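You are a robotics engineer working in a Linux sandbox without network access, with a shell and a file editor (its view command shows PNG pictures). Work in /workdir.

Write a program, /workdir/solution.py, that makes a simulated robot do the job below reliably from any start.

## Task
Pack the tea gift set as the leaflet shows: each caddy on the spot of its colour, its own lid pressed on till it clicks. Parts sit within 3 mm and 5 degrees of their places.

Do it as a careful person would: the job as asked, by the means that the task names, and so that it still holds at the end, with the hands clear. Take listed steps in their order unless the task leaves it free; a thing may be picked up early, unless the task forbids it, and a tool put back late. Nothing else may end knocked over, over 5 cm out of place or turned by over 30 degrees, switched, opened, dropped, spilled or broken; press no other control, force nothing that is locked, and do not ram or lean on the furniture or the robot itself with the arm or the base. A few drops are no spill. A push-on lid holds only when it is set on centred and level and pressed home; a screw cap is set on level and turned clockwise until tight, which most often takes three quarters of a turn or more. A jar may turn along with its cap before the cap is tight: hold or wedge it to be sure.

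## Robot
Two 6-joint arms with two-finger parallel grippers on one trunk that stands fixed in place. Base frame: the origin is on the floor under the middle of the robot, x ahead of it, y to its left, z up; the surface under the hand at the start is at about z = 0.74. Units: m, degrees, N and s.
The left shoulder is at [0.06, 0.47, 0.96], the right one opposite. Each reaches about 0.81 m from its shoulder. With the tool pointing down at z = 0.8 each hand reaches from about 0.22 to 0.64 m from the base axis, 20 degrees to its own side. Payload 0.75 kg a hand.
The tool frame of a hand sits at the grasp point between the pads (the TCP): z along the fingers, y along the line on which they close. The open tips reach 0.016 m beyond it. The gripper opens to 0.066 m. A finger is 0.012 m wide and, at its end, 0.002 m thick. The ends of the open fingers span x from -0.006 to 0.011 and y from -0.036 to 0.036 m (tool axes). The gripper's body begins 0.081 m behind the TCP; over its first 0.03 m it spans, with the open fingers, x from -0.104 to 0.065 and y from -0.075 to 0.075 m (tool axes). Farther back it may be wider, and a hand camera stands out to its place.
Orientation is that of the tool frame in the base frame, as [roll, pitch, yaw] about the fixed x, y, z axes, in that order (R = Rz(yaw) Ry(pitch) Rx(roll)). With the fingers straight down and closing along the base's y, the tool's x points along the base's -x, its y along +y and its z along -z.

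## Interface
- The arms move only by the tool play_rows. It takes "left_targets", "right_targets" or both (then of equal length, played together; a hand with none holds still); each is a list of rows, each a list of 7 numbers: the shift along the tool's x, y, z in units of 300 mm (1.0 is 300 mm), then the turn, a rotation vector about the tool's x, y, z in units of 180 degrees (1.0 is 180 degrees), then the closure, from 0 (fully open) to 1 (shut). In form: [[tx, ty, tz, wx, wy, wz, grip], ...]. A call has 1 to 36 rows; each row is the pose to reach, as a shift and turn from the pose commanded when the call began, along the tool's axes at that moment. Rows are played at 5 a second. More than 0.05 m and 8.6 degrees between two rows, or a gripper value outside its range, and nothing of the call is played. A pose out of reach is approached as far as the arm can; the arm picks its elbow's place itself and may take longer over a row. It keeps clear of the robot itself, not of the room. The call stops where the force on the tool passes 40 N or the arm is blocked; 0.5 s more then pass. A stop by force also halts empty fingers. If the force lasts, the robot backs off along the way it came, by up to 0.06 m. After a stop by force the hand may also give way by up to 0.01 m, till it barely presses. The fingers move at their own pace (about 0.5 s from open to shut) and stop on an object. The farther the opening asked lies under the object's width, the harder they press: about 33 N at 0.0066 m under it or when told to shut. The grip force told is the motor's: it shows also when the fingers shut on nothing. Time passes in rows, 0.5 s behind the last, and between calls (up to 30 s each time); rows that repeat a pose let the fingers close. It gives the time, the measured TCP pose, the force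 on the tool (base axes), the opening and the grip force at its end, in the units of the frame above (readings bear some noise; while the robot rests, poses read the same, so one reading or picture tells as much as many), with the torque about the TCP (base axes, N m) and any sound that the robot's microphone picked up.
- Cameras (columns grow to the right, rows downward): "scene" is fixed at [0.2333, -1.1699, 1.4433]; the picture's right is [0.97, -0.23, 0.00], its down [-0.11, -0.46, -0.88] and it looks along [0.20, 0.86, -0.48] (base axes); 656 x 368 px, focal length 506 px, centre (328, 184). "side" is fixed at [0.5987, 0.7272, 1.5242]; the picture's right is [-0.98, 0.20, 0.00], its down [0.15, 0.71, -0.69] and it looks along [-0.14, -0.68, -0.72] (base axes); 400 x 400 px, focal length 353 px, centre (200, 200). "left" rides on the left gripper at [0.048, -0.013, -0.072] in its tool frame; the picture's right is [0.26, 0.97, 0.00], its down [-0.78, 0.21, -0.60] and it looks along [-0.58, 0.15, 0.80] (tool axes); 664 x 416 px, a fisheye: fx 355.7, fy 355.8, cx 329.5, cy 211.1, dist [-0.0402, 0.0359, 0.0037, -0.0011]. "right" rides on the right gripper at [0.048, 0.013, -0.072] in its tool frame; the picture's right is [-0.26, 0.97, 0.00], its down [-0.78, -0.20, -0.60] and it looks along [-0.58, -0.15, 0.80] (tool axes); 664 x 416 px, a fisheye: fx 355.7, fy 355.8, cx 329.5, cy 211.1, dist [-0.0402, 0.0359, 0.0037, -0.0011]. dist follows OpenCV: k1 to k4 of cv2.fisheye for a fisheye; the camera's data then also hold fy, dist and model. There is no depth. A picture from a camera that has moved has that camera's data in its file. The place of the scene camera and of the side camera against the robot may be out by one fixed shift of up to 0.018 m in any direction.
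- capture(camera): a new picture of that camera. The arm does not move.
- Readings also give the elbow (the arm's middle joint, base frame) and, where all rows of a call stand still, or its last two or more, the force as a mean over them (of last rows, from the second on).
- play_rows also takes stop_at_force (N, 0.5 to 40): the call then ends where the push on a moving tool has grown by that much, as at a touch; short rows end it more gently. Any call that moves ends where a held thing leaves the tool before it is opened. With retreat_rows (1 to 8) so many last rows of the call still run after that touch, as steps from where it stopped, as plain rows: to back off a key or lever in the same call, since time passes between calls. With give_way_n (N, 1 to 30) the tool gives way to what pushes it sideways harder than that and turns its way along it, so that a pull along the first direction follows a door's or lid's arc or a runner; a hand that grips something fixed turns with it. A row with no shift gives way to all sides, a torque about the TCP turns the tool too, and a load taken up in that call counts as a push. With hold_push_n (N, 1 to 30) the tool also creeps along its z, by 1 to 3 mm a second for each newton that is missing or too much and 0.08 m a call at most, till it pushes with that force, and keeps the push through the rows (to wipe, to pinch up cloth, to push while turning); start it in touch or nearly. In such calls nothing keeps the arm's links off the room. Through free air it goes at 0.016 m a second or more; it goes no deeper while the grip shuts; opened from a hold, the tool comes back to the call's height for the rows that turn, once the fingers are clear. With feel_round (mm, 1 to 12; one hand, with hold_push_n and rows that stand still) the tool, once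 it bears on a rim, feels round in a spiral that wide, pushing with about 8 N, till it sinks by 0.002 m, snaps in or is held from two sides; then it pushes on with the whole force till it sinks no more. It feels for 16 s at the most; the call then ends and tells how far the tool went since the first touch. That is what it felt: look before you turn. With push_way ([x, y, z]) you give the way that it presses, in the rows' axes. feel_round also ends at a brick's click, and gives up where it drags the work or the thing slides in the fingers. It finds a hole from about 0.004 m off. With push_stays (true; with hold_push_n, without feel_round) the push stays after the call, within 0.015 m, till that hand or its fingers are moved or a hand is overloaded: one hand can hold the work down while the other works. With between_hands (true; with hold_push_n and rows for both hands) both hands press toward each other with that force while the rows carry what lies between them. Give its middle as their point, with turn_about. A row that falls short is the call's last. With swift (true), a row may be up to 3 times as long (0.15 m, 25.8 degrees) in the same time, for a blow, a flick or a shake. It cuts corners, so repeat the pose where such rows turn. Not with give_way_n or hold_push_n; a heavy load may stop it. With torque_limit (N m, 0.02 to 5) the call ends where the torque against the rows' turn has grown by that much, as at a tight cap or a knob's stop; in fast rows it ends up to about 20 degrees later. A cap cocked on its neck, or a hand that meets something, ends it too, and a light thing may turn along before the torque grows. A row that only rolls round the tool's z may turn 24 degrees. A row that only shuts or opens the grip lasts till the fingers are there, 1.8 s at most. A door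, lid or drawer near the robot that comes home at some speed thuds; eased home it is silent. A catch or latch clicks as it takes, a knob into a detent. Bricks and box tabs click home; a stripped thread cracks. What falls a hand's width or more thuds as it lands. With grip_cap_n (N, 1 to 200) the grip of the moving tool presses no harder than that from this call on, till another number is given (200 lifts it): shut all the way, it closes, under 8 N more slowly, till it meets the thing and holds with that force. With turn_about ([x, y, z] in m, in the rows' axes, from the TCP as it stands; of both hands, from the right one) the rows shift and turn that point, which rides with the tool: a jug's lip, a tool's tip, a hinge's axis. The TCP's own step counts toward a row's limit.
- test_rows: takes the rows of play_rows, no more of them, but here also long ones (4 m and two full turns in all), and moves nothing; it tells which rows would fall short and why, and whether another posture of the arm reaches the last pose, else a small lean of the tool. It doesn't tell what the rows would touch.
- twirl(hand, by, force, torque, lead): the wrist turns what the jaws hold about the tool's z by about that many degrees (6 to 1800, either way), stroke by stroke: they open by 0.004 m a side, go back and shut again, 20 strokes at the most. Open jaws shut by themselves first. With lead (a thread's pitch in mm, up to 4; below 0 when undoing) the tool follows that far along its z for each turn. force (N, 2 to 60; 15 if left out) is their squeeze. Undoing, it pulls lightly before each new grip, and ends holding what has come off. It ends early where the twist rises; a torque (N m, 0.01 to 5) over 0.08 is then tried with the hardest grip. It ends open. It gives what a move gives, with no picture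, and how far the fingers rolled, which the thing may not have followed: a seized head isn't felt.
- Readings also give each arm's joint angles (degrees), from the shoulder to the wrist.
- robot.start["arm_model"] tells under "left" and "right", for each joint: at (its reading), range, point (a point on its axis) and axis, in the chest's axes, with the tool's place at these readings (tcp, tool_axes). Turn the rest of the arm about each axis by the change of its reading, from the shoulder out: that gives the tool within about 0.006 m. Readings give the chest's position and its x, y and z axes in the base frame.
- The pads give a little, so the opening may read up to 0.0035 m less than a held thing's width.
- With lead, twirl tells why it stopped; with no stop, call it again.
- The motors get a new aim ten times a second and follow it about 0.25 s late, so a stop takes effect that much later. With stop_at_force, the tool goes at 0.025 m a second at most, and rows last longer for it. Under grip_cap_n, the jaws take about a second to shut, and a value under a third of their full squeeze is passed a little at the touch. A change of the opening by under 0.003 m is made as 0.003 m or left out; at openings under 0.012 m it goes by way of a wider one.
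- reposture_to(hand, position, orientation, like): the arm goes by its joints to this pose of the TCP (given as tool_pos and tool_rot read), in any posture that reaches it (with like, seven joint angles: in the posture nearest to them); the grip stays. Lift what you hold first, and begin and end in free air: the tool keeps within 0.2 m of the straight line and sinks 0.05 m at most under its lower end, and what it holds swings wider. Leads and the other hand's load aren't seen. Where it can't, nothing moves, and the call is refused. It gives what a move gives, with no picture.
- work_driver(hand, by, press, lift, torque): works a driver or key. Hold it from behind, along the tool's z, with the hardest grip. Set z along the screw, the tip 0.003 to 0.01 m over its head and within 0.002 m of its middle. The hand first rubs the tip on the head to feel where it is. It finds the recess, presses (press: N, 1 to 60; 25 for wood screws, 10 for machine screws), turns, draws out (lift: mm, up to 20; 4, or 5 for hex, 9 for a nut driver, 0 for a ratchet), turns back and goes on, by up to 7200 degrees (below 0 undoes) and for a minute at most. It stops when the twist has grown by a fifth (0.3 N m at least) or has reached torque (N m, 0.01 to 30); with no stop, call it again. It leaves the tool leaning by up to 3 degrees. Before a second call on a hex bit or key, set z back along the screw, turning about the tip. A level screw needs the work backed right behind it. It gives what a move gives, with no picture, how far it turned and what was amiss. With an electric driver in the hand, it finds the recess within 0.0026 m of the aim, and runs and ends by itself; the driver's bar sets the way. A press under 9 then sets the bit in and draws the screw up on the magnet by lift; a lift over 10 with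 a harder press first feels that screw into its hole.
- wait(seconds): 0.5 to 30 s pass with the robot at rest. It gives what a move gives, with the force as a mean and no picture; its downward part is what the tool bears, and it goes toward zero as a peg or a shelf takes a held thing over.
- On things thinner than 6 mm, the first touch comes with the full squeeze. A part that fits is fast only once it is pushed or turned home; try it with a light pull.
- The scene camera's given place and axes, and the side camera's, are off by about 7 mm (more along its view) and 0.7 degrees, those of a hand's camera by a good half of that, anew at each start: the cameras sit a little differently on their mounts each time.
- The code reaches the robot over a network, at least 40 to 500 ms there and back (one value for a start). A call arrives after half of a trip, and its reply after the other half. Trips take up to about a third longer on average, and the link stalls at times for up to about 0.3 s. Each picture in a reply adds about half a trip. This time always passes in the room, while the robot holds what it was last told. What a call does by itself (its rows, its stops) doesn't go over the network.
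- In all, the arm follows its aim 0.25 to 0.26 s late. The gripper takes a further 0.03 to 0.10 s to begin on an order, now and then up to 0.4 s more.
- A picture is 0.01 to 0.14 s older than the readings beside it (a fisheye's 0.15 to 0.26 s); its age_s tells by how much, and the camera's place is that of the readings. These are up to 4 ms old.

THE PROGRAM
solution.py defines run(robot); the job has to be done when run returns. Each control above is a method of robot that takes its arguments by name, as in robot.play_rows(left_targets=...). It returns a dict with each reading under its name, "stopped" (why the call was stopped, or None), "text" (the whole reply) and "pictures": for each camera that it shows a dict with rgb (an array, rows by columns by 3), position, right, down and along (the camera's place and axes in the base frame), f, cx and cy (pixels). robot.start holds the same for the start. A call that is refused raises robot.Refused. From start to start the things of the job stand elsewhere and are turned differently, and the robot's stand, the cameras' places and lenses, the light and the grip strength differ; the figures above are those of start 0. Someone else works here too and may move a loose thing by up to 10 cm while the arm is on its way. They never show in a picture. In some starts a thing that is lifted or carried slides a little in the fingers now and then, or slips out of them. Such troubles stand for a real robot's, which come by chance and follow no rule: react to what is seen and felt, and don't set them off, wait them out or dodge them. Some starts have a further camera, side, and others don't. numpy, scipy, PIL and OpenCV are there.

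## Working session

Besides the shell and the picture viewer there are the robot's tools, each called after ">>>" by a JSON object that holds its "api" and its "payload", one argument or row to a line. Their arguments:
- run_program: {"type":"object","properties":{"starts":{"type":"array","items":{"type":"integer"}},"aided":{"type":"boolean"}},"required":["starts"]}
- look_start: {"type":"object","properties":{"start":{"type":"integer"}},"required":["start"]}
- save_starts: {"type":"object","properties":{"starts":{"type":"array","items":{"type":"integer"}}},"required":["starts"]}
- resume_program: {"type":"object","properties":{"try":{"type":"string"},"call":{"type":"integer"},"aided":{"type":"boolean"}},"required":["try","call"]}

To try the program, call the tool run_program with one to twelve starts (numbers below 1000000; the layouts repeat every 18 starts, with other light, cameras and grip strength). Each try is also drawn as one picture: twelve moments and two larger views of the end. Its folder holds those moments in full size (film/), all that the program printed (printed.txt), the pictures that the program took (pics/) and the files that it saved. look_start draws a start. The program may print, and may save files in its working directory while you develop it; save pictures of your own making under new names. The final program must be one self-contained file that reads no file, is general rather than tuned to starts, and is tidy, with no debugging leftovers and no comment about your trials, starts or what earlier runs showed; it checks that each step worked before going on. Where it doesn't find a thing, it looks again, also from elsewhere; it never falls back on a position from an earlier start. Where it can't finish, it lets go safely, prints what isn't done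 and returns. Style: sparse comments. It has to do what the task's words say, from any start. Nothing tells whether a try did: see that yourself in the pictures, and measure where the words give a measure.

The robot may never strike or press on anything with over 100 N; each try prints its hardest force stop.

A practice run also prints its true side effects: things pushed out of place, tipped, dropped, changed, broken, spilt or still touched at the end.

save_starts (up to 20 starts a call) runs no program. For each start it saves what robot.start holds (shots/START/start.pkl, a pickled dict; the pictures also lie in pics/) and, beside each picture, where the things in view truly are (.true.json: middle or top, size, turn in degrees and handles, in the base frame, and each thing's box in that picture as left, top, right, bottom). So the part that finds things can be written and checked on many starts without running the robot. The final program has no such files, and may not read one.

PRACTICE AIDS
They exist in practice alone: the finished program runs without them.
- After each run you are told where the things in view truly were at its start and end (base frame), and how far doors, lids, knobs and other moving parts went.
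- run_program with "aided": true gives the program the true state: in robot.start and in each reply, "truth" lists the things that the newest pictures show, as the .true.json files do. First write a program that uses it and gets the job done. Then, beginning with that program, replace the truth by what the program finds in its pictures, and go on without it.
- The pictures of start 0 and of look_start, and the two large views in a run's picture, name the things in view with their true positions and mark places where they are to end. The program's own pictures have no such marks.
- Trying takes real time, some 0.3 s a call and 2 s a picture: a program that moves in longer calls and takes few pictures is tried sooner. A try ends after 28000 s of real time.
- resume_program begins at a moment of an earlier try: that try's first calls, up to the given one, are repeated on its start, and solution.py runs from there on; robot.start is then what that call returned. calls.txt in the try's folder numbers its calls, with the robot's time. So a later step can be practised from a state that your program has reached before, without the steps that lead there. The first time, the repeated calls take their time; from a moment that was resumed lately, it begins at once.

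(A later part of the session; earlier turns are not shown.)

```bash
cd /workdir && sed -n '/PICK blue caddy/,$p' runs/021_start52/dev.txt | grep -v "TEXT" | head -120 | cut -c1-200
```

```text
[179 414s] PICK blue caddy left lean 0 x 4 cost 3.4 relay [388.  61. 749.] at [556. 448. 774.] q [  6.  43.  79. -23.  63.  -0.]
[181 420s]  watch 69/69 moved [-0.2 -0.4 -0.6  0.6  0.4 -0. ] est-true [ 0.1  0.  -0.4] tilt 17.8/18
[183 422s]  watch 75/79 moved [-0.2  0.   0.6 -0.1 -0.1  0. ] est-true [-0.1  0.1  0.1] tilt 17.9/18
[185 426s]   settle 2 [1.2 1.1] [-0.3  0.2  0. ]
[186 427s]   jaws 40 -> 46.5 32.7 [ 0.1  0.5  0.1  0.  -0.1 -0. ]
[188 429s]  hold 77/96 moved [-0.2  0.3 -2.  -0.3 -0.8 -0. ] w 46.5 est-true [-0.7  1.4  1.6] tilt 17.7/17
[190 437s]  hold 72/90 moved [ 0.1  0.1 -0.3 -0.1  0.1  0. ] w 46.5 est-true [-0.4  1.2  1.2] tilt 0.1/0
[191 440s]   settle 1 [0.1 0.7] [ 0.1  0.2 -0. ]
[192 440s]  hold 79/93 moved [-0.1 -0.1  0.9  0.2  0.1 -0. ] w 46.5 est-true [-0.7  0.5  1.1] tilt 0.3/0
[193 442s]   settle 1 [1.  2.1] [-0.1  0.   0.1]
[194 444s]   jaws 64 -> 64.4 0.0 [-1.1 -0.2 -3.1 -0.  -0.4 -0. ]
[196 446s]  released 73/73 off [ 1.6 -0.3 -0.  -0.   0.  -0. ] est-true [-0.2 -0.3 -0.4] tilt 0.0/0
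[196 446s] PICK blue caddy right lean 53 x -7 cost 1.9 final at [389.  61. 778.] q [ 72.  59.  59. -60.  61. 105.]
[199 459s]  watch 101/107 moved [ 0.6  0.3  0.1  0.  -0.  -0. ] est-true [ 0.3 -0.1 -0.3] tilt 0.0/0
[201 463s]  watch 89/99 moved [-0.5  0.2  0.2  0.  -0.  -0. ] est-true [-0.2 -0.  -0.1] tilt 0.1/0
[203 467s]   settle 2 [0.6 0.2] [ 0.  -0.1 -0.4]
[204 468s]   jaws 40 -> 46.8 32.8 [-0.1 -0.1  0.1  0.  -0.  -0.1]
[206 470s]  hold 46/70 moved [-0.4  0.4 -0.4 -0.1 -1.3  0.3] w 46.8 est-true [-1.3  1.1  0.1] tilt 1.5/0
[208 478s]  hold 44/68 moved [ 0.6 -0.1 -0.5  0.2  0.4 -0.2] w 46.8 est-true [-1.5 -0.8  0.6] tilt 0.6/2
[210 482s]   settle 2 [ 1.  -1.4] [ 0.   0.3 -0. ]
[211 482s]  hold 37/52 moved [ 0.6 -0.  -0.7  0.1  0.3 -0.1] w 46.8 est-true [-1.4 -1.5  0. ] tilt 0.5/1
[212 484s]   settle 1 [0.8 2. ] [ 0.1 -0.1  0.1]
[213 486s]   jaws 65 -> 64.7 0.1 [-0.2  0.5  0.2  0.2  0.  -0. ]
[215 488s]  released 79/89 off [ 2.3  1.   0.3  0.   0.  -0. ] est-true [ 0.3 -0.  -0.1] tilt 0.1/0
[217 502s]  vantage left blue caddy True [578.  48. 868.]
[220 515s]  vantage right blue caddy True [559. -20. 872.]
[221 515s] NOT SEATED blue caddy [3.  0.1 0. ] 80/94 est-true [ 0.8  0.2 -0.3] tilt 0.1/0
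[221 515s] TROUBLE the blue caddy doesn't sit in its place
[223 529s]  vantage left tray True [519.  16. 870.]
[226 542s]  vantage right tray True [511. -41. 887.]
[227 542s] AUDIT [('long di', 0.3, '114/133'), ('short d', 1.0, '47/49'), ('short d', 0.9, '38/41'), ('short d', 0.9, '32/34'), ('green c', 1.3, '0/0'), ('blue ca', 3.2, '74/81')]
[227 542s] PICK orange caddy left lean 0 x 4 cost 2.1 relay [437.  61. 749.] at [488. 207. 778.] q [-31.  41.  77.  -2.  62.  -3.]
[230 554s] TROUBLE something has moved
[231 559s]  vantage left tray True [503.   7. 868.]
[234 572s]  vantage right tray True [535. -60. 868.]
[235 572s] AUDIT [('long di', 0.3, '123/147'), ('short d', 1.0, '53/56'), ('short d', 0.9, '46/61'), ('short d', 0.9, '33/35'), ('green c', 1.8, '0/0'), ('blue ca', 2.8, '75/86')]
[242 589s] FOUND [('orange c', 542, 155, 0)] missing [] 1s
[242 589s] PICK black caddy left lean 10 x 2 cost 1.9 relay [388.  61. 749.] at [643. 450. 775.] q [  4.  52.  59. -19.  62.  -7.]
[244 596s]  watch 82/93 moved [ 0.4 -0.8 -0.3 -0.4 -0.5  0. ] est-true [0.1 0.1 0.1] tilt 16.7/16
[246 598s]  watch 91/112 moved [-0.1  0.3  1.2  0.1 -0.5  0. ] est-true [-0.3  0.4  1.4] tilt 16.6/16
[248 601s]   settle 2 [1.  0.3] [ 0.1  0.3 -0.1]
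[249 603s]   jaws 40 -> 46.8 32.8 [ 0.5 -0.  -0.1  0.2 -0.2  0.1]
[251 605s]  hold 83/105 moved [ 0.   0.  -0.1 -0.2  0.   0. ] w 46.8 est-true [0.  1.2 1.3] tilt 16.1/16
[253 613s]  hold 91/101 moved [-0.1 -0.3  0.7  0.4  0.3 -0.1] w 46.8 est-true [-1.   0.4  0.5] tilt 0.9/1
[255 617s]   settle 2 [0.6 0.8] [-0.2 -0.1 -0.1]
[256 617s]  hold 76/103 moved [-0.1 -0.2  0.4  0.2 -0.1 -0. ] w 46.8 est-true [-0.7  0.4 -0.1] tilt 0.4/1
[257 619s]   settle 1 [0.4 1.4] [-0.1  0.3  0. ]
[258 620s]   jaws 65 -> 64.7 0.1 [ 0.2 -0.9 -0.9 -0.1 -0.5 -0. ]
[260 622s]  released 91/103 off [ 0.3  0.1 -0.   0.   0.   0. ] est-true [-0.4  0.4 -0.4] tilt 0.0/0
[260 622s] PICK black caddy right lean 28 x -2 cost 0.3 final at [388.  61. 778.] q [57. 47. 70.  4. 35. -3.]
[263 635s]  watch 99/106 moved [ 0.1  0.6  0.  -0.  -0.   0. ] est-true [-0.3  0.9 -0.4] tilt 0.0/0
[265 638s]  watch 114/117 moved [-0.2 -0.   0.1 -0.   0.   0. ] est-true [-0.4  1.  -0.3] tilt 0.0/0
[267 642s]   settle 2 [0.8 0.3] [0.3 0.4 0.1]
[268 644s]   jaws 40 -> 46.5 32.3 [-0.1 -1.2 -0.3 -0.4  0.1 -0.1]
[270 646s]  hold 86/103 moved [ 0.6 -0.4 -0.9  0.5  0.  -0.3] w 46.5 est-true [-0.3 -0.   0.4] tilt 0.9/1
[272 652s]  hold 85/100 moved [ 0.2 -0.1 -0.2  0.1  0.3 -0.1] w 46.5 est-true [ 0.1  0.2 -0.1] tilt 0.5/0
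[273 656s]   settle 1 [0.6 0.3] [ 0.1  0.1 -0.3]
[274 656s]  hold 81/91 moved [ 0.2  0.  -0.2 -0.   0.2  0. ] w 46.5 est-true [-0.5 -0.5  0.1] tilt 0.2/0
[280 664s]   settle 6 [1.  2.1] [0.2 0.1 0.2]
[281 666s]   jaws 64 -> 64.4 0.0 [-1.6 -0.  -0.7 -0.   0.5  0.1]
[283 668s]  released 85/96 off [ 1.   0.6  0.  -0.  -0.   0. ] est-true [ 0.   0.6 -0.4] tilt 0.0/0
[283 668s] SITS black caddy [1.2 0.  0. ] 85/96 est-true [ 0.   0.6 -0.4] tilt 0.0/0
[283 668s] PICK blue caddy right lean 53 x -7 cost 2.4 final at [629.  16. 786.] q [ 38.  65.  44.  19.  19. -21.]
[285 671s]  watch 81/89 moved [-0.6 -0.1 -0.   0.  -0.  -0. ] est-true [-0.3 -0.1  0.1] tilt 0.1/0
[287 674s]  watch 76/89 moved [ 0.1 -0.2  0.1  0.  -0.  -0. ] est-true [-0.3 -0.4  0.2] tilt 0.1/0
[288 677s]   settle 1 [ 1.2 -1.1] [0.1 0.3 0.1]
[289 679s]   jaws 40 -> 46.5 32.7 [-0.   0.8  0.5 -0.  -0.2 -0.1]
[291 681s]  hold 48/71 moved [-1.8 -0.1  0.4  0.9 -2.6 -0.5] w 46.5 est-true [-1.1 -0.3  0.8] tilt 2.6/0
[291 681s] TROUBLE the blue caddy can't be set down in this grip
[291 681s] TROUBLE the blue caddy can't be set down in this grip
[291 681s] TROUBLE the blue caddy can't be set down in this grip
[294 692s]  hold 58/76 moved [ 0.6 -0.1 -0.2  0.1  0.7 -0.1] w 46.5 est-true [-0.9  1.5  1.3] tilt 1.2/3
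[295 694s]   settle 1 [2.2 0.6] [ 0.5  0.1 -0.3]
[296 694s]  hold 57/73 moved [ 0.1  0.1  0.1 -0.1  0.4  0.1] w 46.5 est-true [-1.7  1.7  0.8] tilt 0.9/2
[303 703s]   settle 7 [1.7 2.5] [-0.3 -0.2  0.2]
[304 705s]   jaws 64 -> 64.7 0.1 [-0.1 -0.  -0.   0.   0.   0. ]
[306 707s]  released 79/112 off [1.4 0.7 0.2 0.  0.  0. ] est-true [-0.9 -0.8 -0.2] tilt 0.0/0
[308 720s]  vantage left tray True [528.  36. 885.]
[311 733s]  vantage right tray True [535. -49. 866.]
[312 733s] AUDIT [('long di', 0.3, '128/140'), ('short d', 0.9, '49/60'), ('short d', 0.8, '59/61'), ('short d', 0.9, '47/48'), ('green c', 0.8, '0/0'), ('blue ca', 329.5, '0/0'), ('black c', 1.1, '23
[312 733s] PICK orange caddy left lean 0 x 4 cost 3.4 relay [437.  61. 749.] at [542. 156. 778.] q [-32.  58.  45.  -2.  78.  -4.]
[315 746s]  watch 70/71 moved [ 0.1  0.   0.  -0.   0.  -0. ] est-true [-0.2  0.9  0.1] tilt 0.0/0
[317 749s]  watch 80/81 moved [-0.1  0.2  0.  -0.   0.   0. ] est-true [-0.3  1.1  0.2] tilt 0.0/0
[318 751s]   settle 1 [0.5 0.9] [-0.1 -0.1 -0.1]
[319 753s]   jaws 40 -> 46.8 32.9 [-0.1  0.  -0.3  0.   0.1  0.1]
[321 754s]  hold 87/99 moved [ 0.3 -0.2 -0.1  0.3 -0.1 -0. ] w 46.8 est-true [-0.8  1.1 -0.3] tilt 0.7/1
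[323 760s]  hold 85/95 moved [ 0.  -0.  -0.2  0.1 -0.   0. ] w 46.8 est-true [-0.8  1.2  0.9] tilt 0.4/0
[324 763s]   settle 1 [1.3 1.3] [-0.3  0.1 -0. ]
[325 763s]  hold 90/98 moved [ 0.  -0.   0.3  0.1  0.1  0. ] w 46.8 est-true [-0.8  0.8  0.6] tilt 0.3/0
[326 765s]   settle 1 [0.9 1.9] [ 0.1 -0.2  0.1]
[327 767s]   jaws 65 -> 64.7 0.1 [-0.8  0.3 -2.7  0.2  0.2 -0.1]
[329 769s]  released 73/76 off [ 1.5  0.3  0.   0.   0.  -0. ] est-true [-0.3  0.6 -0.4] tilt 0.0/0
[329 769s] PICK orange caddy right lean 47 x -6 cost 1.7 final at [439.  62. 778.] q [ 42.  61.  52.  54.  56. -90.]
[332 782s]  watch 99/109 moved [-0.3  0.4  0.2 -0.  -0.  -0. ] est-true [-0.5  1.1 -0.2] tilt 0.0/0
[334 785s]  watch 101/112 moved [ 0.2 -0.5  0.2  0.  -0.  -0. ] est-true [-0.3  0.6 -0. ] tilt 0.0/0
[341 795s]   settle 7 [0.7 0.5] [-0.2  0.  -0.1]
[342 797s]   jaws 40 -> 46.8 32.5 [-0.1  0.5  0.9  0.2 -0.2  0.2]
[344 799s]  hold 68/96 moved [-0.9  0.6 -0.3 -0.5 -0.4  0.6] w 46.8 est-true [-0.1 -0.3  0.2] tilt 1.0/1
[346 804s]  hold 59/92 moved [-0.3  0.   0.2  0.2  0.2 -0.1] w 46.8 est-true [-0.2 -0.7  0.3] tilt 0.5/1
[347 807s]   settle 1 [0.6 1.5] [ 0.2  0.  -0. ]
[348 807s]  hold 47/76 moved [ 0.5  0.1 -0.5  0.   0.1 -0. ] w 46.8 est-true [-1.3 -0.9 -0.4] tilt 0.2/0
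[349 809s]   settle 1 [0.8 1.4] [0.3 0.1 0.1]
[350 811s]   jaws 65 -> 64.7 0.1 [-0.   0.1  0.  -0.1 -0.2  0.2]
[352 813s]  released 81/88 off [ 0.3  1.3  0.1  0.  -0.  -0. ] est-true [ 0.3  0.3 -0.3] tilt 0.0/0
[352 813s] SITS orange caddy [1.4 0.1 0. ] 81/88 est-true [ 0.3  0.3 -0.3] tilt 0.0/0
[352 813s] TROUBLE there is no way to pack the blue caddy
[354 826s]  vantage left tray True [516.   8. 867.]
[357 840s]  vantage right tray True [493. -62. 943.]
[358 840s] AUDIT [('long di', 0.3, '96/106'), ('short d', 0.9, '28/43'), ('short d', 0.7, '39/41'), ('short d', 0.9, '38/41'), ('green c', 1.1, '17/18'), ('blue ca', 329.5, '0/0'), ('orange ', 1.3, '4
[358 840s] TROUBLE there is no way to pack the blue caddy
[360 853s]  vantage left tray True [505.  -1. 869.]
[363 866s]  vantage right tray True [518. -61. 878.]
[364 866s] AUDIT [('long di', 0.3, '116/129'), ('short d', 0.9, '49/53'), ('short d', 0.7, '45/50'), ('short d', 0.9, '34/35'), ('green c', 1.5, '0/0'), ('blue ca', 329.4, '0/0'), ('orange ', 1.2, '72
[364 866s] TROUBLE there is no way to pack the blue caddy
[366 880s]  vantage left tray True [515.   9. 867.]
[369 894s]  vantage right tray True [513. -51. 884.]
[370 894s] AUDIT [('long di', 0.3, '117/129'), ('short d', 0.9, '49/52'), ('short d', 0.7, '39/44'), ('short d', 0.9, '37/38'), ('green c', 1.4, '0/0'), ('blue ca', 329.5, '0/0'), ('orange ', 1.2, '70
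[370 894s] TROUBLE there is no way to pack the blue caddy
[372 907s]  vantage left tray True [519.   8. 868.]
[375 920s]  vantage right tray True [541. -48. 868.]
```

```bash
cd /workdir && sed -n '/PICK long/,$p' runs/021_start53/dev.txt | grep -v "TEXT\|vantage\|watch" | head -170 | cut -c1-170
```

```text
[66 180s] PICK long divider right lean 41 x -115 cost 2.6 final at [ 535. -171.  765.] q [ 53.  32. 114. -80.  32. 125.]
[75 208s]   settle 2 [ 0.5 -0.5] [-0.3 -0.3 -0.4]
[76 209s]   jaws -5 -> 2.1 23.3 [ 0.3 -0.4  0.2 -0.2 -0.2 -0. ]
[77 211s]  hold 91/93 moved [0. 0. 0. 0. 0. 0.] w 2.1 est-true [-0.8 -2.1 -0.8] tilt 0.8/0
[81 227s]  hold 180/187 moved [-0.   0.3  0.3 -0.1  0.4 -0.1] w 2.1 est-true [-0.2  0.2 -0.7] tilt 0.7/1
[88 238s]   settle 7 [ 1.2 -2.6] [-0.3  0.2  0. ]
[89 238s]  hold 185/193 moved [ 0.1  0.3 -0.2 -0.1 -0.1 -0.1] w 2.1 est-true [-0.3 -0.3  0.3] tilt 0.3/1
[91 242s]   settle 2 [ 0.7 -0.4] [0.1 0.3 0. ]
[92 242s]  hold 175/192 moved [-0.   0.2 -0.2 -0.1 -0.  -0. ] w 2.1 est-true [ 0.3 -0.2 -0.4] tilt 0.3/1
[94 245s]  hold 185/192 moved [-0.4  0.3 -0.3 -0.1 -0.3 -0.1] w 2.1 est-true [-0.3 -0.6 -0.5] tilt 1.1/1
[94 245s] TROUBLE the long divider doesn't go in
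[99 262s]  hold 180/193 moved [ 1.6  0.3  1.3 -0.2 -0.2 -0. ] w 2.1 est-true [ 0.3 -0.3 -0.3] tilt 0.3/0
[100 264s]   settle 1 [0.8 0.8] [-0.1 -0.2  0. ]
[101 264s]  hold 155/173 moved [-2.  -0.1 -1.5 -0.  -0.4  0. ] w 2.1 est-true [-0.3 -0.3  0.1] tilt 0.4/0
[103 268s]  hold 182/187 moved [-1.9 -0.  -1.5  0.  -1.1 -0. ] w 2.1 est-true [ 0.2  0.1 -0.5] tilt 1.8/2
[103 268s] TROUBLE the long divider doesn't go in
[108 285s]  hold 173/189 moved [-0.6 -0.1 -0.7  0.1 -0.3 -0. ] w 2.1 est-true [-0.6  0.1  0.4] tilt 0.2/0
[109 288s]   settle 1 [0.3 1.1] [ 0.1 -0.1 -0.1]
[110 288s]  hold 172/186 moved [ 0.2 -0.   0.2  0.   0.1  0. ] w 2.1 est-true [-0.8 -0.1  0.7] tilt 0.1/0
[112 291s]  hold 154/168 moved [ 0.2  0.1 -0.1 -0.   0.1 -0. ] w 2.1 est-true [-1.  -0.4  0.9] tilt 0.1/0
[113 295s]   press 3 [ 1.2  1.1 -0.3 -0.6 -0.9  0.5] F [5.09, 2.76, 11.13] q [ 27.  66.  40.  39.  60. -78.]
[114 295s]  hold 177/183 moved [-0.9 -0.1 -1.5  0.1 -0.8  0. ] w 2.1 est-true [-0.9 -0.7  0. ] tilt 1.0/1
[115 297s]   rest [ 0.1  0.3  1.6  0.   0.1 -0. ]
[116 299s]   jaws 20 -> 20.0 0.1 [ 0.2  0.5  1.   0.2 -0.1  0. ]
[119 301s]  released 189/194 off [0.3 0.2 0.2 0.1 0.1 0.1] est-true [-0.7 -0.9  0. ] tilt 0.1/0
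[119 301s] SITS long divider [0.4 0.1 0.1] 189/194 est-true [-0.6 -0.9 -0.1] tilt 0.0/0
[119 301s] PICK short divider right lean 28 x -40 cost 0.9 final at [459.  30. 765.] q [ 43.  52.  65.  27.  47. -61.]
[127 329s]   settle 1 [ 0.9 -1. ] [0.  0.  0.2]
[128 330s]   jaws -5 -> 2.1 23.2 [ 0.8  0.6  0.4  0.1 -0.1 -0.2]
[129 332s]  hold 89/92 moved [0. 0. 0. 0. 0. 0.] w 2.1 est-true [-1.7 -0.  -0.8] tilt 0.4/1
[132 344s]  hold 89/91 moved [-0.2 -0.   0.1  0.  -0.  -0. ] w 2.1 est-true [-2.  -1.3 -0.5] tilt 0.4/0
[139 353s]   settle 7 [1.1 2.6] [-0.   0.2 -0.1]
[140 353s]  hold 91/94 moved [ 0.2 -0.1 -0.1  0.1  0.1  0. ] w 2.1 est-true [-1.4 -0.5 -0.6] tilt 0.3/0
[142 356s]  hold 102/104 moved [-0.6 -0.1 -0.3  0.1 -0.6  0. ] w 2.1 est-true [-1.3 -0.8  0.7] tilt 1.0/1
[143 359s]   press 3 [-0.5 -0.5 -0.1  0.2  0.4 -0.2] F [2.7, 2.87, 6.61] q [ 48.  64.  40. -24.  59.  58.]
[144 359s]  hold 60/63 moved [-0.4  0.1 -0.4 -0.1 -0.4  0. ] w 2.1 est-true [-1.5 -0.7 -0.1] tilt 0.3/0
[145 361s]   rest [ 0.2  0.3  0.8  0.2 -0.1 -0.2]
[146 362s]   jaws 20 -> 20.0 0.2 [-0.7  0.3 -2.   0.  -0.   0.2]
[149 364s]  released 71/75 off [-0.4 -0.2  0.1 -0.  -0.  -0.1] est-true [-1.4 -1.1 -0. ] tilt 0.1/0
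[149 364s] SITS short divider [0.5 0.1 0.1] 71/75 est-true [-1.5 -1.2 -0.1] tilt 0.0/0
[149 364s] PICK short divider left lean 35 x -29 cost 1.0 final at [419.  30. 765.] q [-40.  41.  91. -49.  35.  90.]
[160 394s]   settle 4 [1.1 0.2] [ 0.3 -0.2 -0. ]
[161 396s]   jaws -5 -> 2.1 22.9 [-0.4  0.2 -0.1  0.1  0.1 -0.2]
[162 397s]  hold 74/76 moved [0. 0. 0. 0. 0. 0.] w 2.1 est-true [-2.2 -0.4 -0.4] tilt 0.7/1
[165 411s]  hold 79/82 moved [ 3.1 -0.1  2.1  0.1  4.4  0. ] w 2.1 est-true [-0.8  0.6 -1.2] tilt 4.7/5
[172 421s]   settle 7 [ 1.6 -2.5] [-0.  -0.1  0.1]
[173 421s]  hold 77/81 moved [ 0.1 -0.  -0.2  0.  -0.   0. ] w 2.1 est-true [-1.4 -0.2 -0.5] tilt 0.2/0
[180 430s]   settle 7 [1.8 3.5] [-0.1 -0.2 -0. ]
[181 430s]  hold 88/89 moved [ 0.   0.  -0.3 -0.  -0.  -0. ] w 2.1 est-true [-0.8  0.  -0.5] tilt 0.3/0
[188 440s]   settle 7 [1.  1.5] [ 0.3 -0.3 -0.3]
[189 440s]  hold 84/90 moved [-0.1 -0.  -0.1  0.   0.  -0. ] w 2.1 est-true [-1.1  0.  -0.5] tilt 0.4/0
[191 443s]  hold 70/72 moved [-0.1 -0.1 -0.1  0.1 -0.   0. ] w 2.1 est-true [-1.5 -0.3 -0.4] tilt 0.4/0
[192 447s]   press 3 [-0.1  0.4 -0.4 -0.5  0.2  0.1] F [5.08, -5.15, 8.07] q [-50.  63.  46.  39.  51. -68.]
[193 447s]  hold 60/62 moved [-0.1 -0.   0.2  0.  -0.3 -0. ] w 2.1 est-true [-1.6  0.9 -0.8] tilt 0.6/0
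[194 449s]   rest [-0.1 -0.1  0.1 -0.1 -0.2  0. ]
[195 450s]   jaws 20 -> 20.0 0.2 [-0.4  0.4 -1.6 -0.2  0.1  0.3]
[198 452s]  released 72/77 off [-0.7  0.3 -0.1  0.2  0.2  0.3] est-true [-1.7  0.2 -0.3] tilt 0.2/0
[198 452s] SITS short divider [0.7 0.  0.3] 72/77 est-true [-1.6  0.2 -0.2] tilt 0.1/0
[198 452s] PICK short divider left lean 20 x -26 cost 0.5 final at [379.  30. 765.] q [-48.  38.  89. -21.  39.  59.]
[206 477s]   settle 1 [ 1.1 -0.6] [-0.  -0.2  0. ]
[207 478s]   jaws -5 -> 2.1 23.3 [ 0.4 -1.   0.2 -0.1  0.  -0. ]
[208 480s]  hold 118/119 moved [0. 0. 0. 0. 0. 0.] w 2.1 est-true [-2.8  2.5 -0.2] tilt 0.1/0
[211 494s]  hold 99/101 moved [-1.   0.   1.2 -0.  -0.  -0. ] w 2.1 est-true [-1.4 -0.  -0.1] tilt 0.3/0
[218 504s]   settle 7 [3.8 6.3] [-0.4 -0.5  0. ]
[219 504s]  hold 109/114 moved [-0.9 -0.  -1.5  0.  -0.2  0. ] w 2.1 est-true [ 0.  -0.4  1.9] tilt 0.8/0
[220 506s]   settle 1 [ 0.3 -0.1] [ 0.1 -0.1 -0.1]
[221 506s]  hold 70/74 moved [ 0.2  0.   0.2 -0.   0.3 -0. ] w 2.1 est-true [-1.3  0.  -0.4] tilt 0.2/0
[223 508s]  hold 91/93 moved [ 0.  -0.   0.4  0.  -0.1 -0. ] w 2.1 est-true [-1.7 -0.4  0.2] tilt 0.1/0
[224 512s]   press 3 [ 0.6 -0.4 -0.4 -0.1 -0.1  0.1] F [3.46, -2.74, 10.29] q [-41.  59.  47.  17.  59. -47.]
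[225 512s]  hold 61/62 moved [-0.1 -0.1 -0.2  0.1 -0.  -0. ] w 2.1 est-true [-1.6 -0.2 -0.3] tilt 0.2/0
[226 514s]   rest [ 0.7 -0.4  2.6 -0.  -0.1 -0. ]
[227 515s]   jaws 20 -> 20.0 0.1 [ 1.4 -1.5  1.4 -0.5 -0.4  0.2]
[230 517s]  released 81/84 off [ 0.5 -0.5  0.1  0.2 -0.   0.1] est-true [-1.5  0.5 -0. ] tilt 0.2/0
[230 517s] SITS short divider [0.8 0.1 0.1] 81/84 est-true [-1.4  0.5 -0.1] tilt 0.1/0
[230 517s] PICK green caddy left lean 28 x -2 cost 0.4 final at [534. 245. 778.] q [-22.  33.  99. -26.  24.  47.]
[237 536s]   settle 2 [ 0.8 -0.9] [ 0.4  0.9 -0.7]
[238 538s]   jaws 40 -> 46.5 22.9 [ 0.4  0.5  0.2  0.1 -0.1  0. ]
[240 539s]  hold 83/94 moved [ 0.1  0.  -0.9 -0.2  0.   0.1] w 46.5 est-true [-1.6  1.3  1.1] tilt 0.1/1
[242 545s]  hold 85/97 moved [ 0.1  0.2  0.2 -0.2  0.2  0.1] w 46.5 est-true [-2.  1. -0.] tilt 0.2/0
[243 547s]   settle 1 [ 0.9 -0.6] [ 0.4  0.2 -0.1]
[244 547s]  hold 68/87 moved [ 0.5 -0.  -0.6 -0.   0.3  0. ] w 46.5 est-true [-2.4  0.9  0.6] tilt 0.6/0
[251 557s]   settle 7 [1. 2.] [-0.1 -0.1 -0.2]
[252 558s]   jaws 64 -> 64.5 0.1 [-0.2 -0.   0.2 -0.1  0.1 -0. ]
[254 560s]  released 84/101 off [ 0.7 -1.8  0.1  0.   0.   0. ] est-true [-1.3  0.2 -0.3] tilt 0.0/0
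[256 564s] SITS green caddy [1.8 0.  0. ] 81/96 est-true [-1.4  0.3 -0.4] tilt 0.0/0
[256 564s] PICK blue caddy left lean 35 x -3 cost 1.2 final at [574. 330. 778.] q [ -3.  53.  63. -34.  76. 116.]
[261 575s]   settle 1 [0.4 0.1] [ 0.4 -0.2  0. ]
[262 576s]   jaws 40 -> 46.5 22.4 [-0.5 -0.4 -0.4 -0.4  0.4 -0.1]
[264 578s]  hold 77/91 moved [-0.3 -0.  -0.5  0.   0.2 -0. ] w 46.5 est-true [-1.   1.4  0.1] tilt 0.2/0
[266 584s]  hold 74/93 moved [ 0.4 -0.1 -0.2 -0.1  0.1  0. ] w 46.8 est-true [-2.5  1.2  0.1] tilt 0.4/0
[268 588s]   settle 2 [ 1.  -0.3] [-0.1  0.1  0.1]
[269 588s]  hold 66/88 moved [ 0.2 -0.  -0.2 -0.   0.1  0. ] w 46.5 est-true [-3.3  1.   0.1] tilt 0.2/0
[270 590s]   settle 1 [0.9 1.8] [-0.1 -0.   0. ]
[271 592s]   jaws 64 -> 64.5 0.0 [ 0.2  0.1 -1.7  0.  -0.1  0.1]
[273 594s]  released 66/85 off [ 0.7 -2.4  0.1  0.   0.   0. ] est-true [-2.3 -0.4 -0.3] tilt 0.0/0
[278 611s] NOT SEATED blue caddy [2.  0.1 0. ] 67/82 est-true [-1.8  0.4 -0.3] tilt 0.0/0
[278 611s] TROUBLE the blue caddy doesn't sit in its place
[284 638s] AUDIT [('long di', 0.1, '108/118'), ('short d', 0.7, '56/58'), ('short d', 0.7, '56/56'), ('short d', 0.2, '24/27'), ('green c', 1.5, '31/34'), ('blue ca', 2.0
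[284 638s] PICK orange caddy left lean 0 x 4 cost 2.7 relay [409. 110. 749.] at [482. 323. 778.] q [-20.  33.  95.   1.  53.  -3.]
[290 654s]   settle 1 [ 1.  -0.8] [-0.1  0.   0.1]
[291 656s]   jaws 40 -> 46.8 22.8 [-0.1 -0.  -0.2  0.1  0.1 -0.1]
[293 658s]  hold 80/95 moved [ 0.1  0.1 -0.7 -0.1 -0.4  0. ] w 46.8 est-true [-1.   1.9  1. ] tilt 0.4/0
[295 663s]  hold 73/96 moved [-0.2 -0.2  0.7  0.3 -0.1  0. ] w 46.8 est-true [-2.7  2.8  0.7] tilt 0.3/1
[296 666s]   settle 1 [0.6 0.4] [-0.2  0.1 -0. ]
[297 666s]  hold 69/90 moved [ 0.  -0.1 -0.5  0.2  0.1 -0. ] w 46.8 est-true [-2.7  2.3  0.7] tilt 0.4/0
[304 676s]   settle 7 [1.9 2.3] [-0.2 -0.2  0.2]
[305 677s]   jaws 65 -> 64.7 0.0 [-0.7  0.4 -1.4  0.1  0.1 -0.1]
[307 679s]  released 65/72 off [ 2.6  0.2  0.  -0.   0.  -0. ] est-true [-1.4  1.8 -0.4] tilt 0.0/0
[307 679s] PICK orange caddy right lean 47 x -6 cost 1.1 final at [411. 110. 777.] q [ 48.  66.  43.  48.  53. -79.]
[315 700s]   settle 3 [ 0.5 -1. ] [-0.   0.2 -0.2]
[316 701s]   jaws 40 -> 46.5 23.0 [ 0.5  0.9  0.2  0.3 -0.2  0. ]
[318 703s]  hold 83/100 moved [-0.7  0.2  0.2 -0.2 -0.6  0.2] w 46.5 est-true [-1.5  0.8  0.4] tilt 1.0/1
[320 710s]  hold 73/90 moved [ 1.6  0.   1.7 -0.  -0.5  0. ] w 46.5 est-true [-2.9 -0.3  0.1] tilt 0.3/1
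[322 714s]   settle 2 [2.3 0.2] [-0.1  0.3  0.1]
[323 714s]  hold 60/82 moved [ 0.2  0.1 -0.1 -0.1  0.2  0.1] w 46.5 est-true [-2.5 -1.1  0.7] tilt 0.5/1
[330 724s]   settle 7 [1.9 4. ] [ 0.1 -0.1 -0. ]
[331 725s]   jaws 64 -> 64.5 0.0 [-0.   0.  -0.2 -0.  -0.   0.1]
[333 727s]  released 92/95 off [ 1.3  2.   0.1 -0.   0.  -0. ] est-true [-1.6 -0.  -0.3] tilt 0.0/0
[338 745s] NOT SEATED orange caddy [2.1 0.1 0.1] 72/87 est-true [-1.6 -0.5 -0.3] tilt 0.0/0
[338 745s] TROUBLE the orange caddy doesn't sit in its place
[343 762s] AUDIT [('long di', 0.1, '115/123'), ('short d', 0.7, '22/44'), ('short d', 0.7, '45/47'), ('short d', 0.2, '32/35'), ('green c', 1.6, '4/4'), ('blue ca', 2.0, 
[343 762s] PICK black caddy left lean 0 x 4 cost 2.0 relay [409. 110. 749.] at [362. 357. 778.] q [-21.  15. 126.   1.  38.  -5.]
[349 778s]   settle 1 [ 0.8 -0.3] [ 0.1 -0.3 -0. ]
[350 780s]   jaws 40 -> 46.8 22.8 [-0.1  0.  -0.4 -0.1 -0.1  0. ]
[352 781s]  hold 73/97 moved [-0.1 -0.2  0.3  0.4 -0.2  0. ] w 46.8 est-true [-0.8  3.1 -0.1] tilt 0.5/0
[354 788s]  hold 83/98 moved [ 0.  -0.1  0.2  0.1  0.  -0. ] w 46.8 est-true [-2.5  1.9 -0.1] tilt 0.2/0
[355 791s]   settle 1 [ 0.9 -1.2] [-0.2  0.1  0.1]
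[356 791s]  hold 75/98 moved [-0.5  0.2  0.  -0.2 -0.4  0. ] w 46.8 est-true [-2.3  1.8  0.5] tilt 0.6/0
[357 793s]   settle 1 [1.2 1.9] [-0.1 -0.   0.1]
[358 794s]   jaws 65 -> 64.7 0.1 [-0.4 -0.6 -2.1 -0.1  0.1  0. ]
[360 797s]  released 64/75 off [ 0.4  1.4  0.  -0.   0.   0. ] est-true [-1.5  2.1 -0.4] tilt 0.0/0
[360 797s] PICK black caddy right lean 35 x -3 cost 0.5 final at [409. 111. 777.] q [59. 56. 56. -0. 32.  0.]
[367 816s]   settle 2 [ 1.  -0.5] [-0.1  0.2 -0.1]
[368 818s]   jaws 40 -> 46.8 23.4 [-0.   0.1  0.2  0.   0.   0. ]
[370 819s]  hold 92/97 moved [-0.3 -0.3 -0.7  0.4 -0.5 -0.3] w 46.8 est-true [-1.9  2.3  0.7] tilt 0.8/0
[372 826s]  hold 79/97 moved [ 0.2  0.1 -0.1 -0.1  0.1  0.1] w 46.8 est-true [-3.  -0.2  0.2] tilt 0.5/0
[376 832s]   settle 4 [ 1.3 -0.4] [ 0.1  0.4 -0.2]
[377 832s]  hold 58/71 moved [ 0.1  0.1 -0.3 -0.1  0.   0. ] w 46.8 est-true [-3.4 -0.6  0.6] tilt 0.4/1
[378 834s]   settle 1 [0.7 1.8] [-0.2  0.   0.2]
[379 836s]   jaws 65 -> 64.7 0.0 [-0.4 -0.2  0.  -0.1  0.2  0.1]
[381 838s]  released 75/85 off [ 0.2 -0.1  0.   0.  -0.   0. ] est-true [-2.8 -0.1 -0.4] tilt 0.1/0
[381 838s] SITS black caddy [0.3 0.  0. ] 75/85 est-true [-2.7 -0.1 -0.4] tilt 0.0/0
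[381 838s] PICK blue caddy left lean 35 x -3 cost 1.6 final at [625.  60. 786.] q [-32.  65.  36. -20.  49.  39.]
[387 856s]   settle 1 [ 0.4 -1.5] [ 0.1  0.1 -0.2]
[388 858s]   jaws 40 -> 46.8 22.8 [-0.3  0.2  0.2  0.1  0.2  0. ]
[390 860s]  hold 72/91 moved [ 0.4 -0.  -0.6 -0.1  0.5  0.2] w 46.8 est-true [-2.9  0.6 -0.2] tilt 1.4/1
[392 863s]  hold 76/96 moved [-0.2  0.   0.3 -0.  -0.1  0. ] w 46.8 est-true [-2.2  0.5  0.5] tilt 0.2/0
[396 869s]   settle 4 [1.7 0.1] [ 0.1 -0.   0. ]
[397 869s]  hold 65/85 moved [ 0.2 -0.1 -0.1  0.   0.2  0. ] w 46.8 est-true [-2.3  0.1 -0.4] tilt 0.1/0
[399 873s]   settle 2 [0.9 1.4] [ 0.2  0.  -0.2]
[400 874s]   jaws 65 -> 64.7 0.0 [ 0.   0.1  0.1  0.  -0.1 -0. ]
[402 876s]  released 69/88 off [-0.  -1.9  0.1  0.   0.   0. ] est-true [-2.  -0.9 -0.3] tilt 0.0/0
[407 894s] SITS blue caddy [1.2 0.1 0. ] 65/77 est-true [-1.4 -0.  -0.3] tilt 0.0/0
[407 894s] TROUBLE there is no way to pack the orange caddy
[413 921s] AUDIT [('long di', 0.1, '106/120'), ('short d', 0.7, '20/24'), ('short d', 0.5, '25/26'), ('short d', 0.2, '20/21'), ('green c', 1.4, '0/0'), ('blue ca', 1.5, 
[413 921s] TROUBLE there is no way to pack the orange caddy
[419 947s] AUDIT [('long di', 0.1, '100/119'), ('short d', 0.7, '43/47'), ('short d', 0.5, '42/48'), ('short d', 0.2, '25/25'), ('green c', 1.7, '15/18'), ('blue ca', 1.4
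[419 947s] TROUBLE there is no way to pack the orange caddy
[428 987s] SITS green caddy [1.7 0.3 0.2] 85/100 est-true [-1.4  0.4 -0.1] tilt 0.1/0
[428 987s] AUDIT [('long di', 0.1, '23/39'), ('short d', 0.7, '0/0'), ('short d', 0.5, '1/2'), ('short d', 0.2, '40/49'), ('green c', 1.7, '85/100'), ('blue ca', 1.6, '42
[428 987s] TROUBLE there is no way to pack the orange caddy
[433 1004s] AUDIT [('long di', 0.1, '78/101'), ('short d', 0.7, '43/45'), ('short d', 0.5, '40/42'), ('short d', 0.2, '27/28'), ('green c', 1.6, '19/22'), ('blue ca', 1.3
[433 1004s] TROUBLE there is no way to pack the orange caddy
[439 1030s] AUDIT [('long di', 0.1, '103/118'), ('short d', 0.7, '26/33'), ('short d', 0.5, '28/28'), ('short d', 0.2, '20/22'), ('green c', 1.5, '0/0'), ('blue ca', 1.5,
[439 1030s] TROUBLE there is no way to pack the orange caddy
[445 1057s] AUDIT [('long di', 0.1, '100/110'), ('short d', 0.7, '44/45'), ('short d', 0.5, '41/44'), ('short d', 0.2, '20/22'), ('green c', 1.5, '17/23'), ('blue ca', 1.
[445 1057s] TROUBLE there is no way to pack the orange caddy
[445 1057s] FINISH unfilled ['orange caddy', 'green lid', 'blue lid', 'orange lid', 'black lid', 'cup', 'cup', 'cup', 'cup', 'cover'] failures 9 lag [[[-0.1, -0.7, 0.2, -
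```

```bash
cd /workdir && cat t30.py; export OMP_NUM_THREADS=1; python t30.py runs/021_start53 210 221; python t30.py runs/021_start53 320 331;  python t30.py runs/021_start53 165 189
```

```text
"""python t30.py run first last: per-move log"""
from replay import *
run=sys.argv[1]; a,b=int(sys.argv[2]),int(sys.argv[3])
ns=namespace(run); np.set_printoptions(precision=2,suppress=True,linewidth=220)
A=ns['Arm']; f=A.follow
def follow(self,path,free=True,hold=2):
    q0=self.q.copy(); T0=self.hand.T.copy(); lag=self.lag.copy()
    r=f(self,path,free,hold); i=ns['POS'].i
    if a<=i<=b:
        T=self.true(path[-1]); m=self.marks()
        off=(ns['apply'](self.hand.T,m)-ns['apply'](T,m))*1e3
        print(i,self.side[0],len(path),'want',np.degrees(path[-1]-q0),'miss',np.degrees(self.q-path[-1]),'marks',off.round(1).tolist(),'lag2/3',np.degrees(lag[:,1:3]).ravel())
    return r
A.follow=follow
play(run,b,ns=ns)
210 r 18 want [ 31.09  79.63 -80.41  42.68 -24.17 -69.73] miss [ 0.15  0.23 -0.22  0.13  0.26  0.12] marks [[-1.8, 1.7, -1.2]] lag2/3 [1.81 1.13 0.31 0.22]
212 l 1 want [-0.1   0.52  0.7   0.18 -0.9  -0.39] miss [ 0.11 -0.3   1.36 -0.   -0.42 -0.31] marks [[-2.7, 4.0, -5.4], [-2.7, 3.4, -4.2]] lag2/3 [2.1  1.03 0.15 0.33]
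213 l 1 want [-0.11  0.3  -1.36  0.    0.42  0.31] miss [-0.03 -0.08  0.95 -0.02 -0.37 -0.3 ] marks [[-2.7, 1.8, -5.2], [-2.7, 1.4, -4.3]] lag2/3 [2.04 1.13 0.   0.58]
214 l 1 want [ 0.03  0.08 -0.95  0.02  0.37  0.3 ] miss [-0.03 -0.03  0.54 -0.02 -0.27  0.16] marks [[-1.5, 0.3, -3.0], [-1.5, 0.8, -2.5]] lag2/3 [ 2.03  1.38 -0.04  0.68]
215 l 1 want [ 0.03  0.03 -0.54  0.02  0.27 -0.16] miss [-0.03 -0.11 -0.12 -0.01  0.25  0.24] marks [[-0.2, -0.4, 1.7], [-0.2, 0.0, 1.7]] lag2/3 [ 2.02  1.63 -0.05  0.78]
216 l 1 want [ 0.03  0.11  0.12  0.01 -0.25 -0.24] miss [-0.04  0.26  0.1  -0.01  0.34 -0.18] marks [[-2.2, 1.8, -4.5], [-2.2, 1.3, -3.3]] lag2/3 [ 2.02  1.57 -0.05  0.76]
217 l 1 want [ 0.04 -0.26 -0.1   0.01 -0.34  0.18] miss [-0.02  0.27 -1.7  -0.12  0.91  0.12] marks [[2.8, -2.6, 7.1], [2.8, -2.9, 6.3]] lag2/3 [2.07 1.59 0.08 0.81]
218 l 1 want [ 0.02 -0.27  1.7   0.12 -0.91 -0.12] miss [-0.    0.1  -1.27 -0.04  0.55  0.12] marks [[2.9, -2.4, 6.9], [2.9, -2.4, 5.8]] lag2/3 [2.2  1.34 0.13 0.71]
220 l 1 want [ 0.03  0.11  1.14 -0.1  -0.49 -0.09] miss [-0.04 -0.08  0.19  0.13 -0.12  0.02] marks [[-0.2, -0.1, 0.0], [-0.2, 0.2, -0.2]] lag2/3 [2.25 1.24 0.15 0.46]
321 r 3 want [ 0.13  2.94 -0.41  0.17 -2.73 -0.5 ] miss [ 0.23  0.01 -0.41 -0.28 -0.44  0.51] marks [[1.1, 3.8, 4.0]] lag2/3 [1.81 1.82 0.19 0.67]
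322 r 1 want [-0.23 -0.01  0.41  0.28  0.44 -0.51] miss [ 0.15 -0.08 -0.03 -0.1   0.41  0.27] marks [[-2.1, 1.0, 0.2]] lag2/3 [1.81 1.61 0.2  0.59]
324 r 1 want [-0.2   0.74 -0.03  0.54 -1.18 -0.79] miss [ 0.04  0.02 -0.38  0.41  0.46 -0.32] marks [[-0.7, 1.4, 1.6]] lag2/3 [1.81 1.61 0.2  0.58]
325 r 1 want [ 0.    0.    0.   -0.84  0.05  0.74] miss [ 0.03 -0.06 -0.62 -0.03  0.96  0.31] marks [[-0.6, 0.7, 3.0]] lag2/3 [1.81 1.61 0.2  0.58]
326 r 1 want [-0.07  0.04  1.    0.47 -1.48 -0.74] miss [ 0.09 -0.02 -0.79 -0.3   0.64  0.45] marks [[0.7, 1.8, 4.5]] lag2/3 [1.81 1.61 0.2  0.58]
327 r 1 want [-0.09  0.02  0.79  0.3  -0.64 -0.45] miss [ 0.09 -0.   -0.79 -0.29  0.62  0.44] marks [[0.7, 1.8, 4.3]] lag2/3 [1.81 1.61 0.2  0.58]
328 r 1 want [-0.09  0.    0.79  0.29 -0.62 -0.44] miss [ 0.07  0.01 -0.8  -0.27  0.62  0.41] marks [[0.8, 1.7, 4.2]] lag2/3 [1.81 1.61 0.2  0.58]
329 r 1 want [-0.07 -0.01  0.8   0.27 -0.62 -0.41] miss [ 0.07  0.04 -0.8  -0.27  0.6   0.41] marks [[0.8, 1.7, 4.0]] lag2/3 [1.81 1.61 0.2  0.58]
330 r 1 want [-0.07 -0.04  0.8   0.27 -0.6  -0.41] miss [ 0.05  0.07 -0.87 -0.24  0.64  0.37] marks [[1.0, 1.6, 4.0]] lag2/3 [1.81 1.61 0.2  0.58]
166 l 1 want [-1.07 -2.27  7.33  7.19 -5.79 -7.08] miss [-0.07 -0.14 -0.06 -0.64  0.13  0.58] marks [[-1.9, -1.9, 0.1], [-1.9, -1.2, 1.0]] lag2/3 [ 2.44  0.14  0.67 -0.3 ]
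167 l 1 want [ 0.    0.    0.    0.8   0.1  -0.57] miss [-0.03  0.1   0.24  0.39  0.29 -0.48] marks [[-0.5, 3.0, -2.3], [-0.5, 2.1, -2.2]] lag2/3 [ 2.37  0.12  0.65 -0.33]
168 l 1 want [ 0.    0.    0.   -0.11 -0.59  0.13] miss [ 0.03 -0.09  0.1  -0.53  0.17  0.13] marks [[-1.4, 0.6, -1.4], [-1.4, 0.2, -0.3]] lag2/3 [ 2.37  0.12  0.65 -0.33]
169 l 1 want [ 0.    0.    0.    0.43 -0.25 -0.09] miss [-0.02 -0.08  0.35 -0.23 -0.56 -0.03] marks [[-0.9, -1.9, -1.4], [-0.9, -1.3, -1.1]] lag2/3 [ 2.37  0.12  0.65 -0.33]
170 l 1 want [ 0.    0.    0.    0.49  0.24 -0.31] miss [-0.01  0.04  0.03 -0.24  0.04  0.5 ] marks [[-0.9, -0.4, -1.5], [-0.9, 0.3, -1.0]] lag2/3 [ 2.37  0.12  0.65 -0.33]
171 l 1 want [ 0.    0.    0.    0.3  -0.1  -0.57] miss [ 0.   -0.    0.02  0.42 -0.07 -0.11] marks [[1.1, 0.3, 1.3], [1.1, 0.5, 0.5]] lag2/3 [ 2.37  0.12  0.65 -0.33]
172 l 1 want [ 0.    0.    0.   -0.43  0.05  0.11] miss [ 0.01 -0.07  0.36 -0.13 -0.04 -0.12] marks [[-1.2, 1.0, -2.2], [-1.2, 0.8, -1.6]] lag2/3 [ 2.37  0.12  0.65 -0.33]
174 l 1 want [ 0.09  0.33 -1.21 -0.59  0.68  0.93] miss [-0.09 -0.31  1.2   0.25 -0.57 -0.72] marks [[-2.4, 0.9, -3.5], [-2.4, 0.8, -3.2]] lag2/3 [ 2.37  0.12  0.65 -0.33]
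175 l 1 want [ 0.09  0.31 -1.2  -0.25  0.57  0.72] miss [-0.11 -0.25  1.12  0.32 -0.43 -0.69] marks [[-2.4, 1.4, -3.7], [-2.4, 1.2, -3.4]] lag2/3 [ 2.31  0.37  0.49 -0.23]
176 l 1 want [ 0.11  0.25 -1.12 -0.32  0.43  0.69] miss [-0.02 -0.15  0.49 -0.37  0.34  0.53] marks [[-2.8, 2.0, -3.4], [-2.7, 2.3, -2.0]] lag2/3 [ 2.26  0.62  0.36 -0.13]
177 l 1 want [ 0.02  0.15 -0.49  0.37 -0.34 -0.53] miss [ 0.02  0.04 -0.05  0.09 -0.4  -0.19] marks [[1.0, -1.5, 0.7], [1.0, -1.3, 0.2]] lag2/3 [ 2.23  0.87  0.29 -0.03]
178 l 1 want [ 0.    0.    0.   -0.17  0.41  0.25] miss [-0.01  0.   -0.75 -0.51  0.76  0.3 ] marks [[-0.2, -0.1, 3.0], [-0.2, -0.9, 3.5]] lag2/3 [ 2.24  0.84  0.31 -0.04]
179 l 1 want [-0.01 -0.04  0.8   0.6  -0.77 -0.36] miss [ 0.01  0.08 -0.9  -0.66  0.51  0.66] marks [[0.3, -1.9, 3.0], [0.3, -1.8, 3.4]] lag2/3 [ 2.24  0.84  0.31 -0.04]
180 l 1 want [-0.01 -0.08  0.9   0.66 -0.51 -0.66] miss [ 0.02  0.05 -0.66 -0.05  0.29  0.26] marks [[1.5, -1.0, 3.7], [1.5, -1.0, 3.2]] lag2/3 [ 2.24  0.74  0.31 -0.29]
182 l 1 want [ 0.01  0.    0.57 -0.01 -0.28 -0.18] miss [-0.01 -0.05  0.59  0.15 -0.48 -0.68] marks [[-0.7, 0.5, -2.7], [-0.7, 0.0, -2.6]] lag2/3 [ 2.26  0.64  0.32 -0.54]
183 l 1 want [ 0.01  0.05 -0.59 -0.15  0.48  0.68] miss [-0.02  0.04 -0.66  0.23  0.3  -0.24] marks [[1.9, -0.6, 4.7], [1.9, -1.3, 3.7]] lag2/3 [ 2.26  0.74  0.32 -0.29]
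184 l 1 want [ 0.02 -0.04  0.66 -0.23 -0.3   0.24] miss [-0.   -0.06  0.24 -0.01  0.   -0.01] marks [[-0.7, 0.7, -1.1], [-0.7, 0.7, -0.8]] lag2/3 [ 2.26  0.49  0.32 -0.39]
185 l 1 want [ 0.    0.    0.    0.15 -0.22 -0.19] miss [ 0.01 -0.08 -0.48 -0.    0.4   0.38] marks [[1.1, -0.3, 4.0], [1.1, -0.2, 3.5]] lag2/3 [ 2.26  0.54  0.32 -0.27]
186 l 1 want [-0.    0.13  0.24 -0.13 -0.18 -0.17] miss [-0.01  0.65 -0.27  0.09 -0.35 -0.34] marks [[0.2, -0.8, -5.4], [0.2, -0.9, -5.3]] lag2/3 [ 2.26  0.54  0.32 -0.27]
187 l 1 want [ 0.01 -0.65  0.27 -0.09  0.35  0.34] miss [ 0.02  0.06  0.24 -0.07 -0.03 -0.17] marks [[-0.9, 1.1, -2.7], [-0.9, 0.7, -2.2]] lag2/3 [ 2.36  0.49  0.57 -0.4 ]
188 l 1 want [-0.02 -0.06 -0.24  0.07  0.03  0.17] miss [-0.   -0.07 -0.01  0.3  -0.02  0.23] marks [[0.9, -0.2, 1.8], [0.9, 0.4, 1.2]] lag2/3 [ 2.39  0.54  0.58 -0.28]
```

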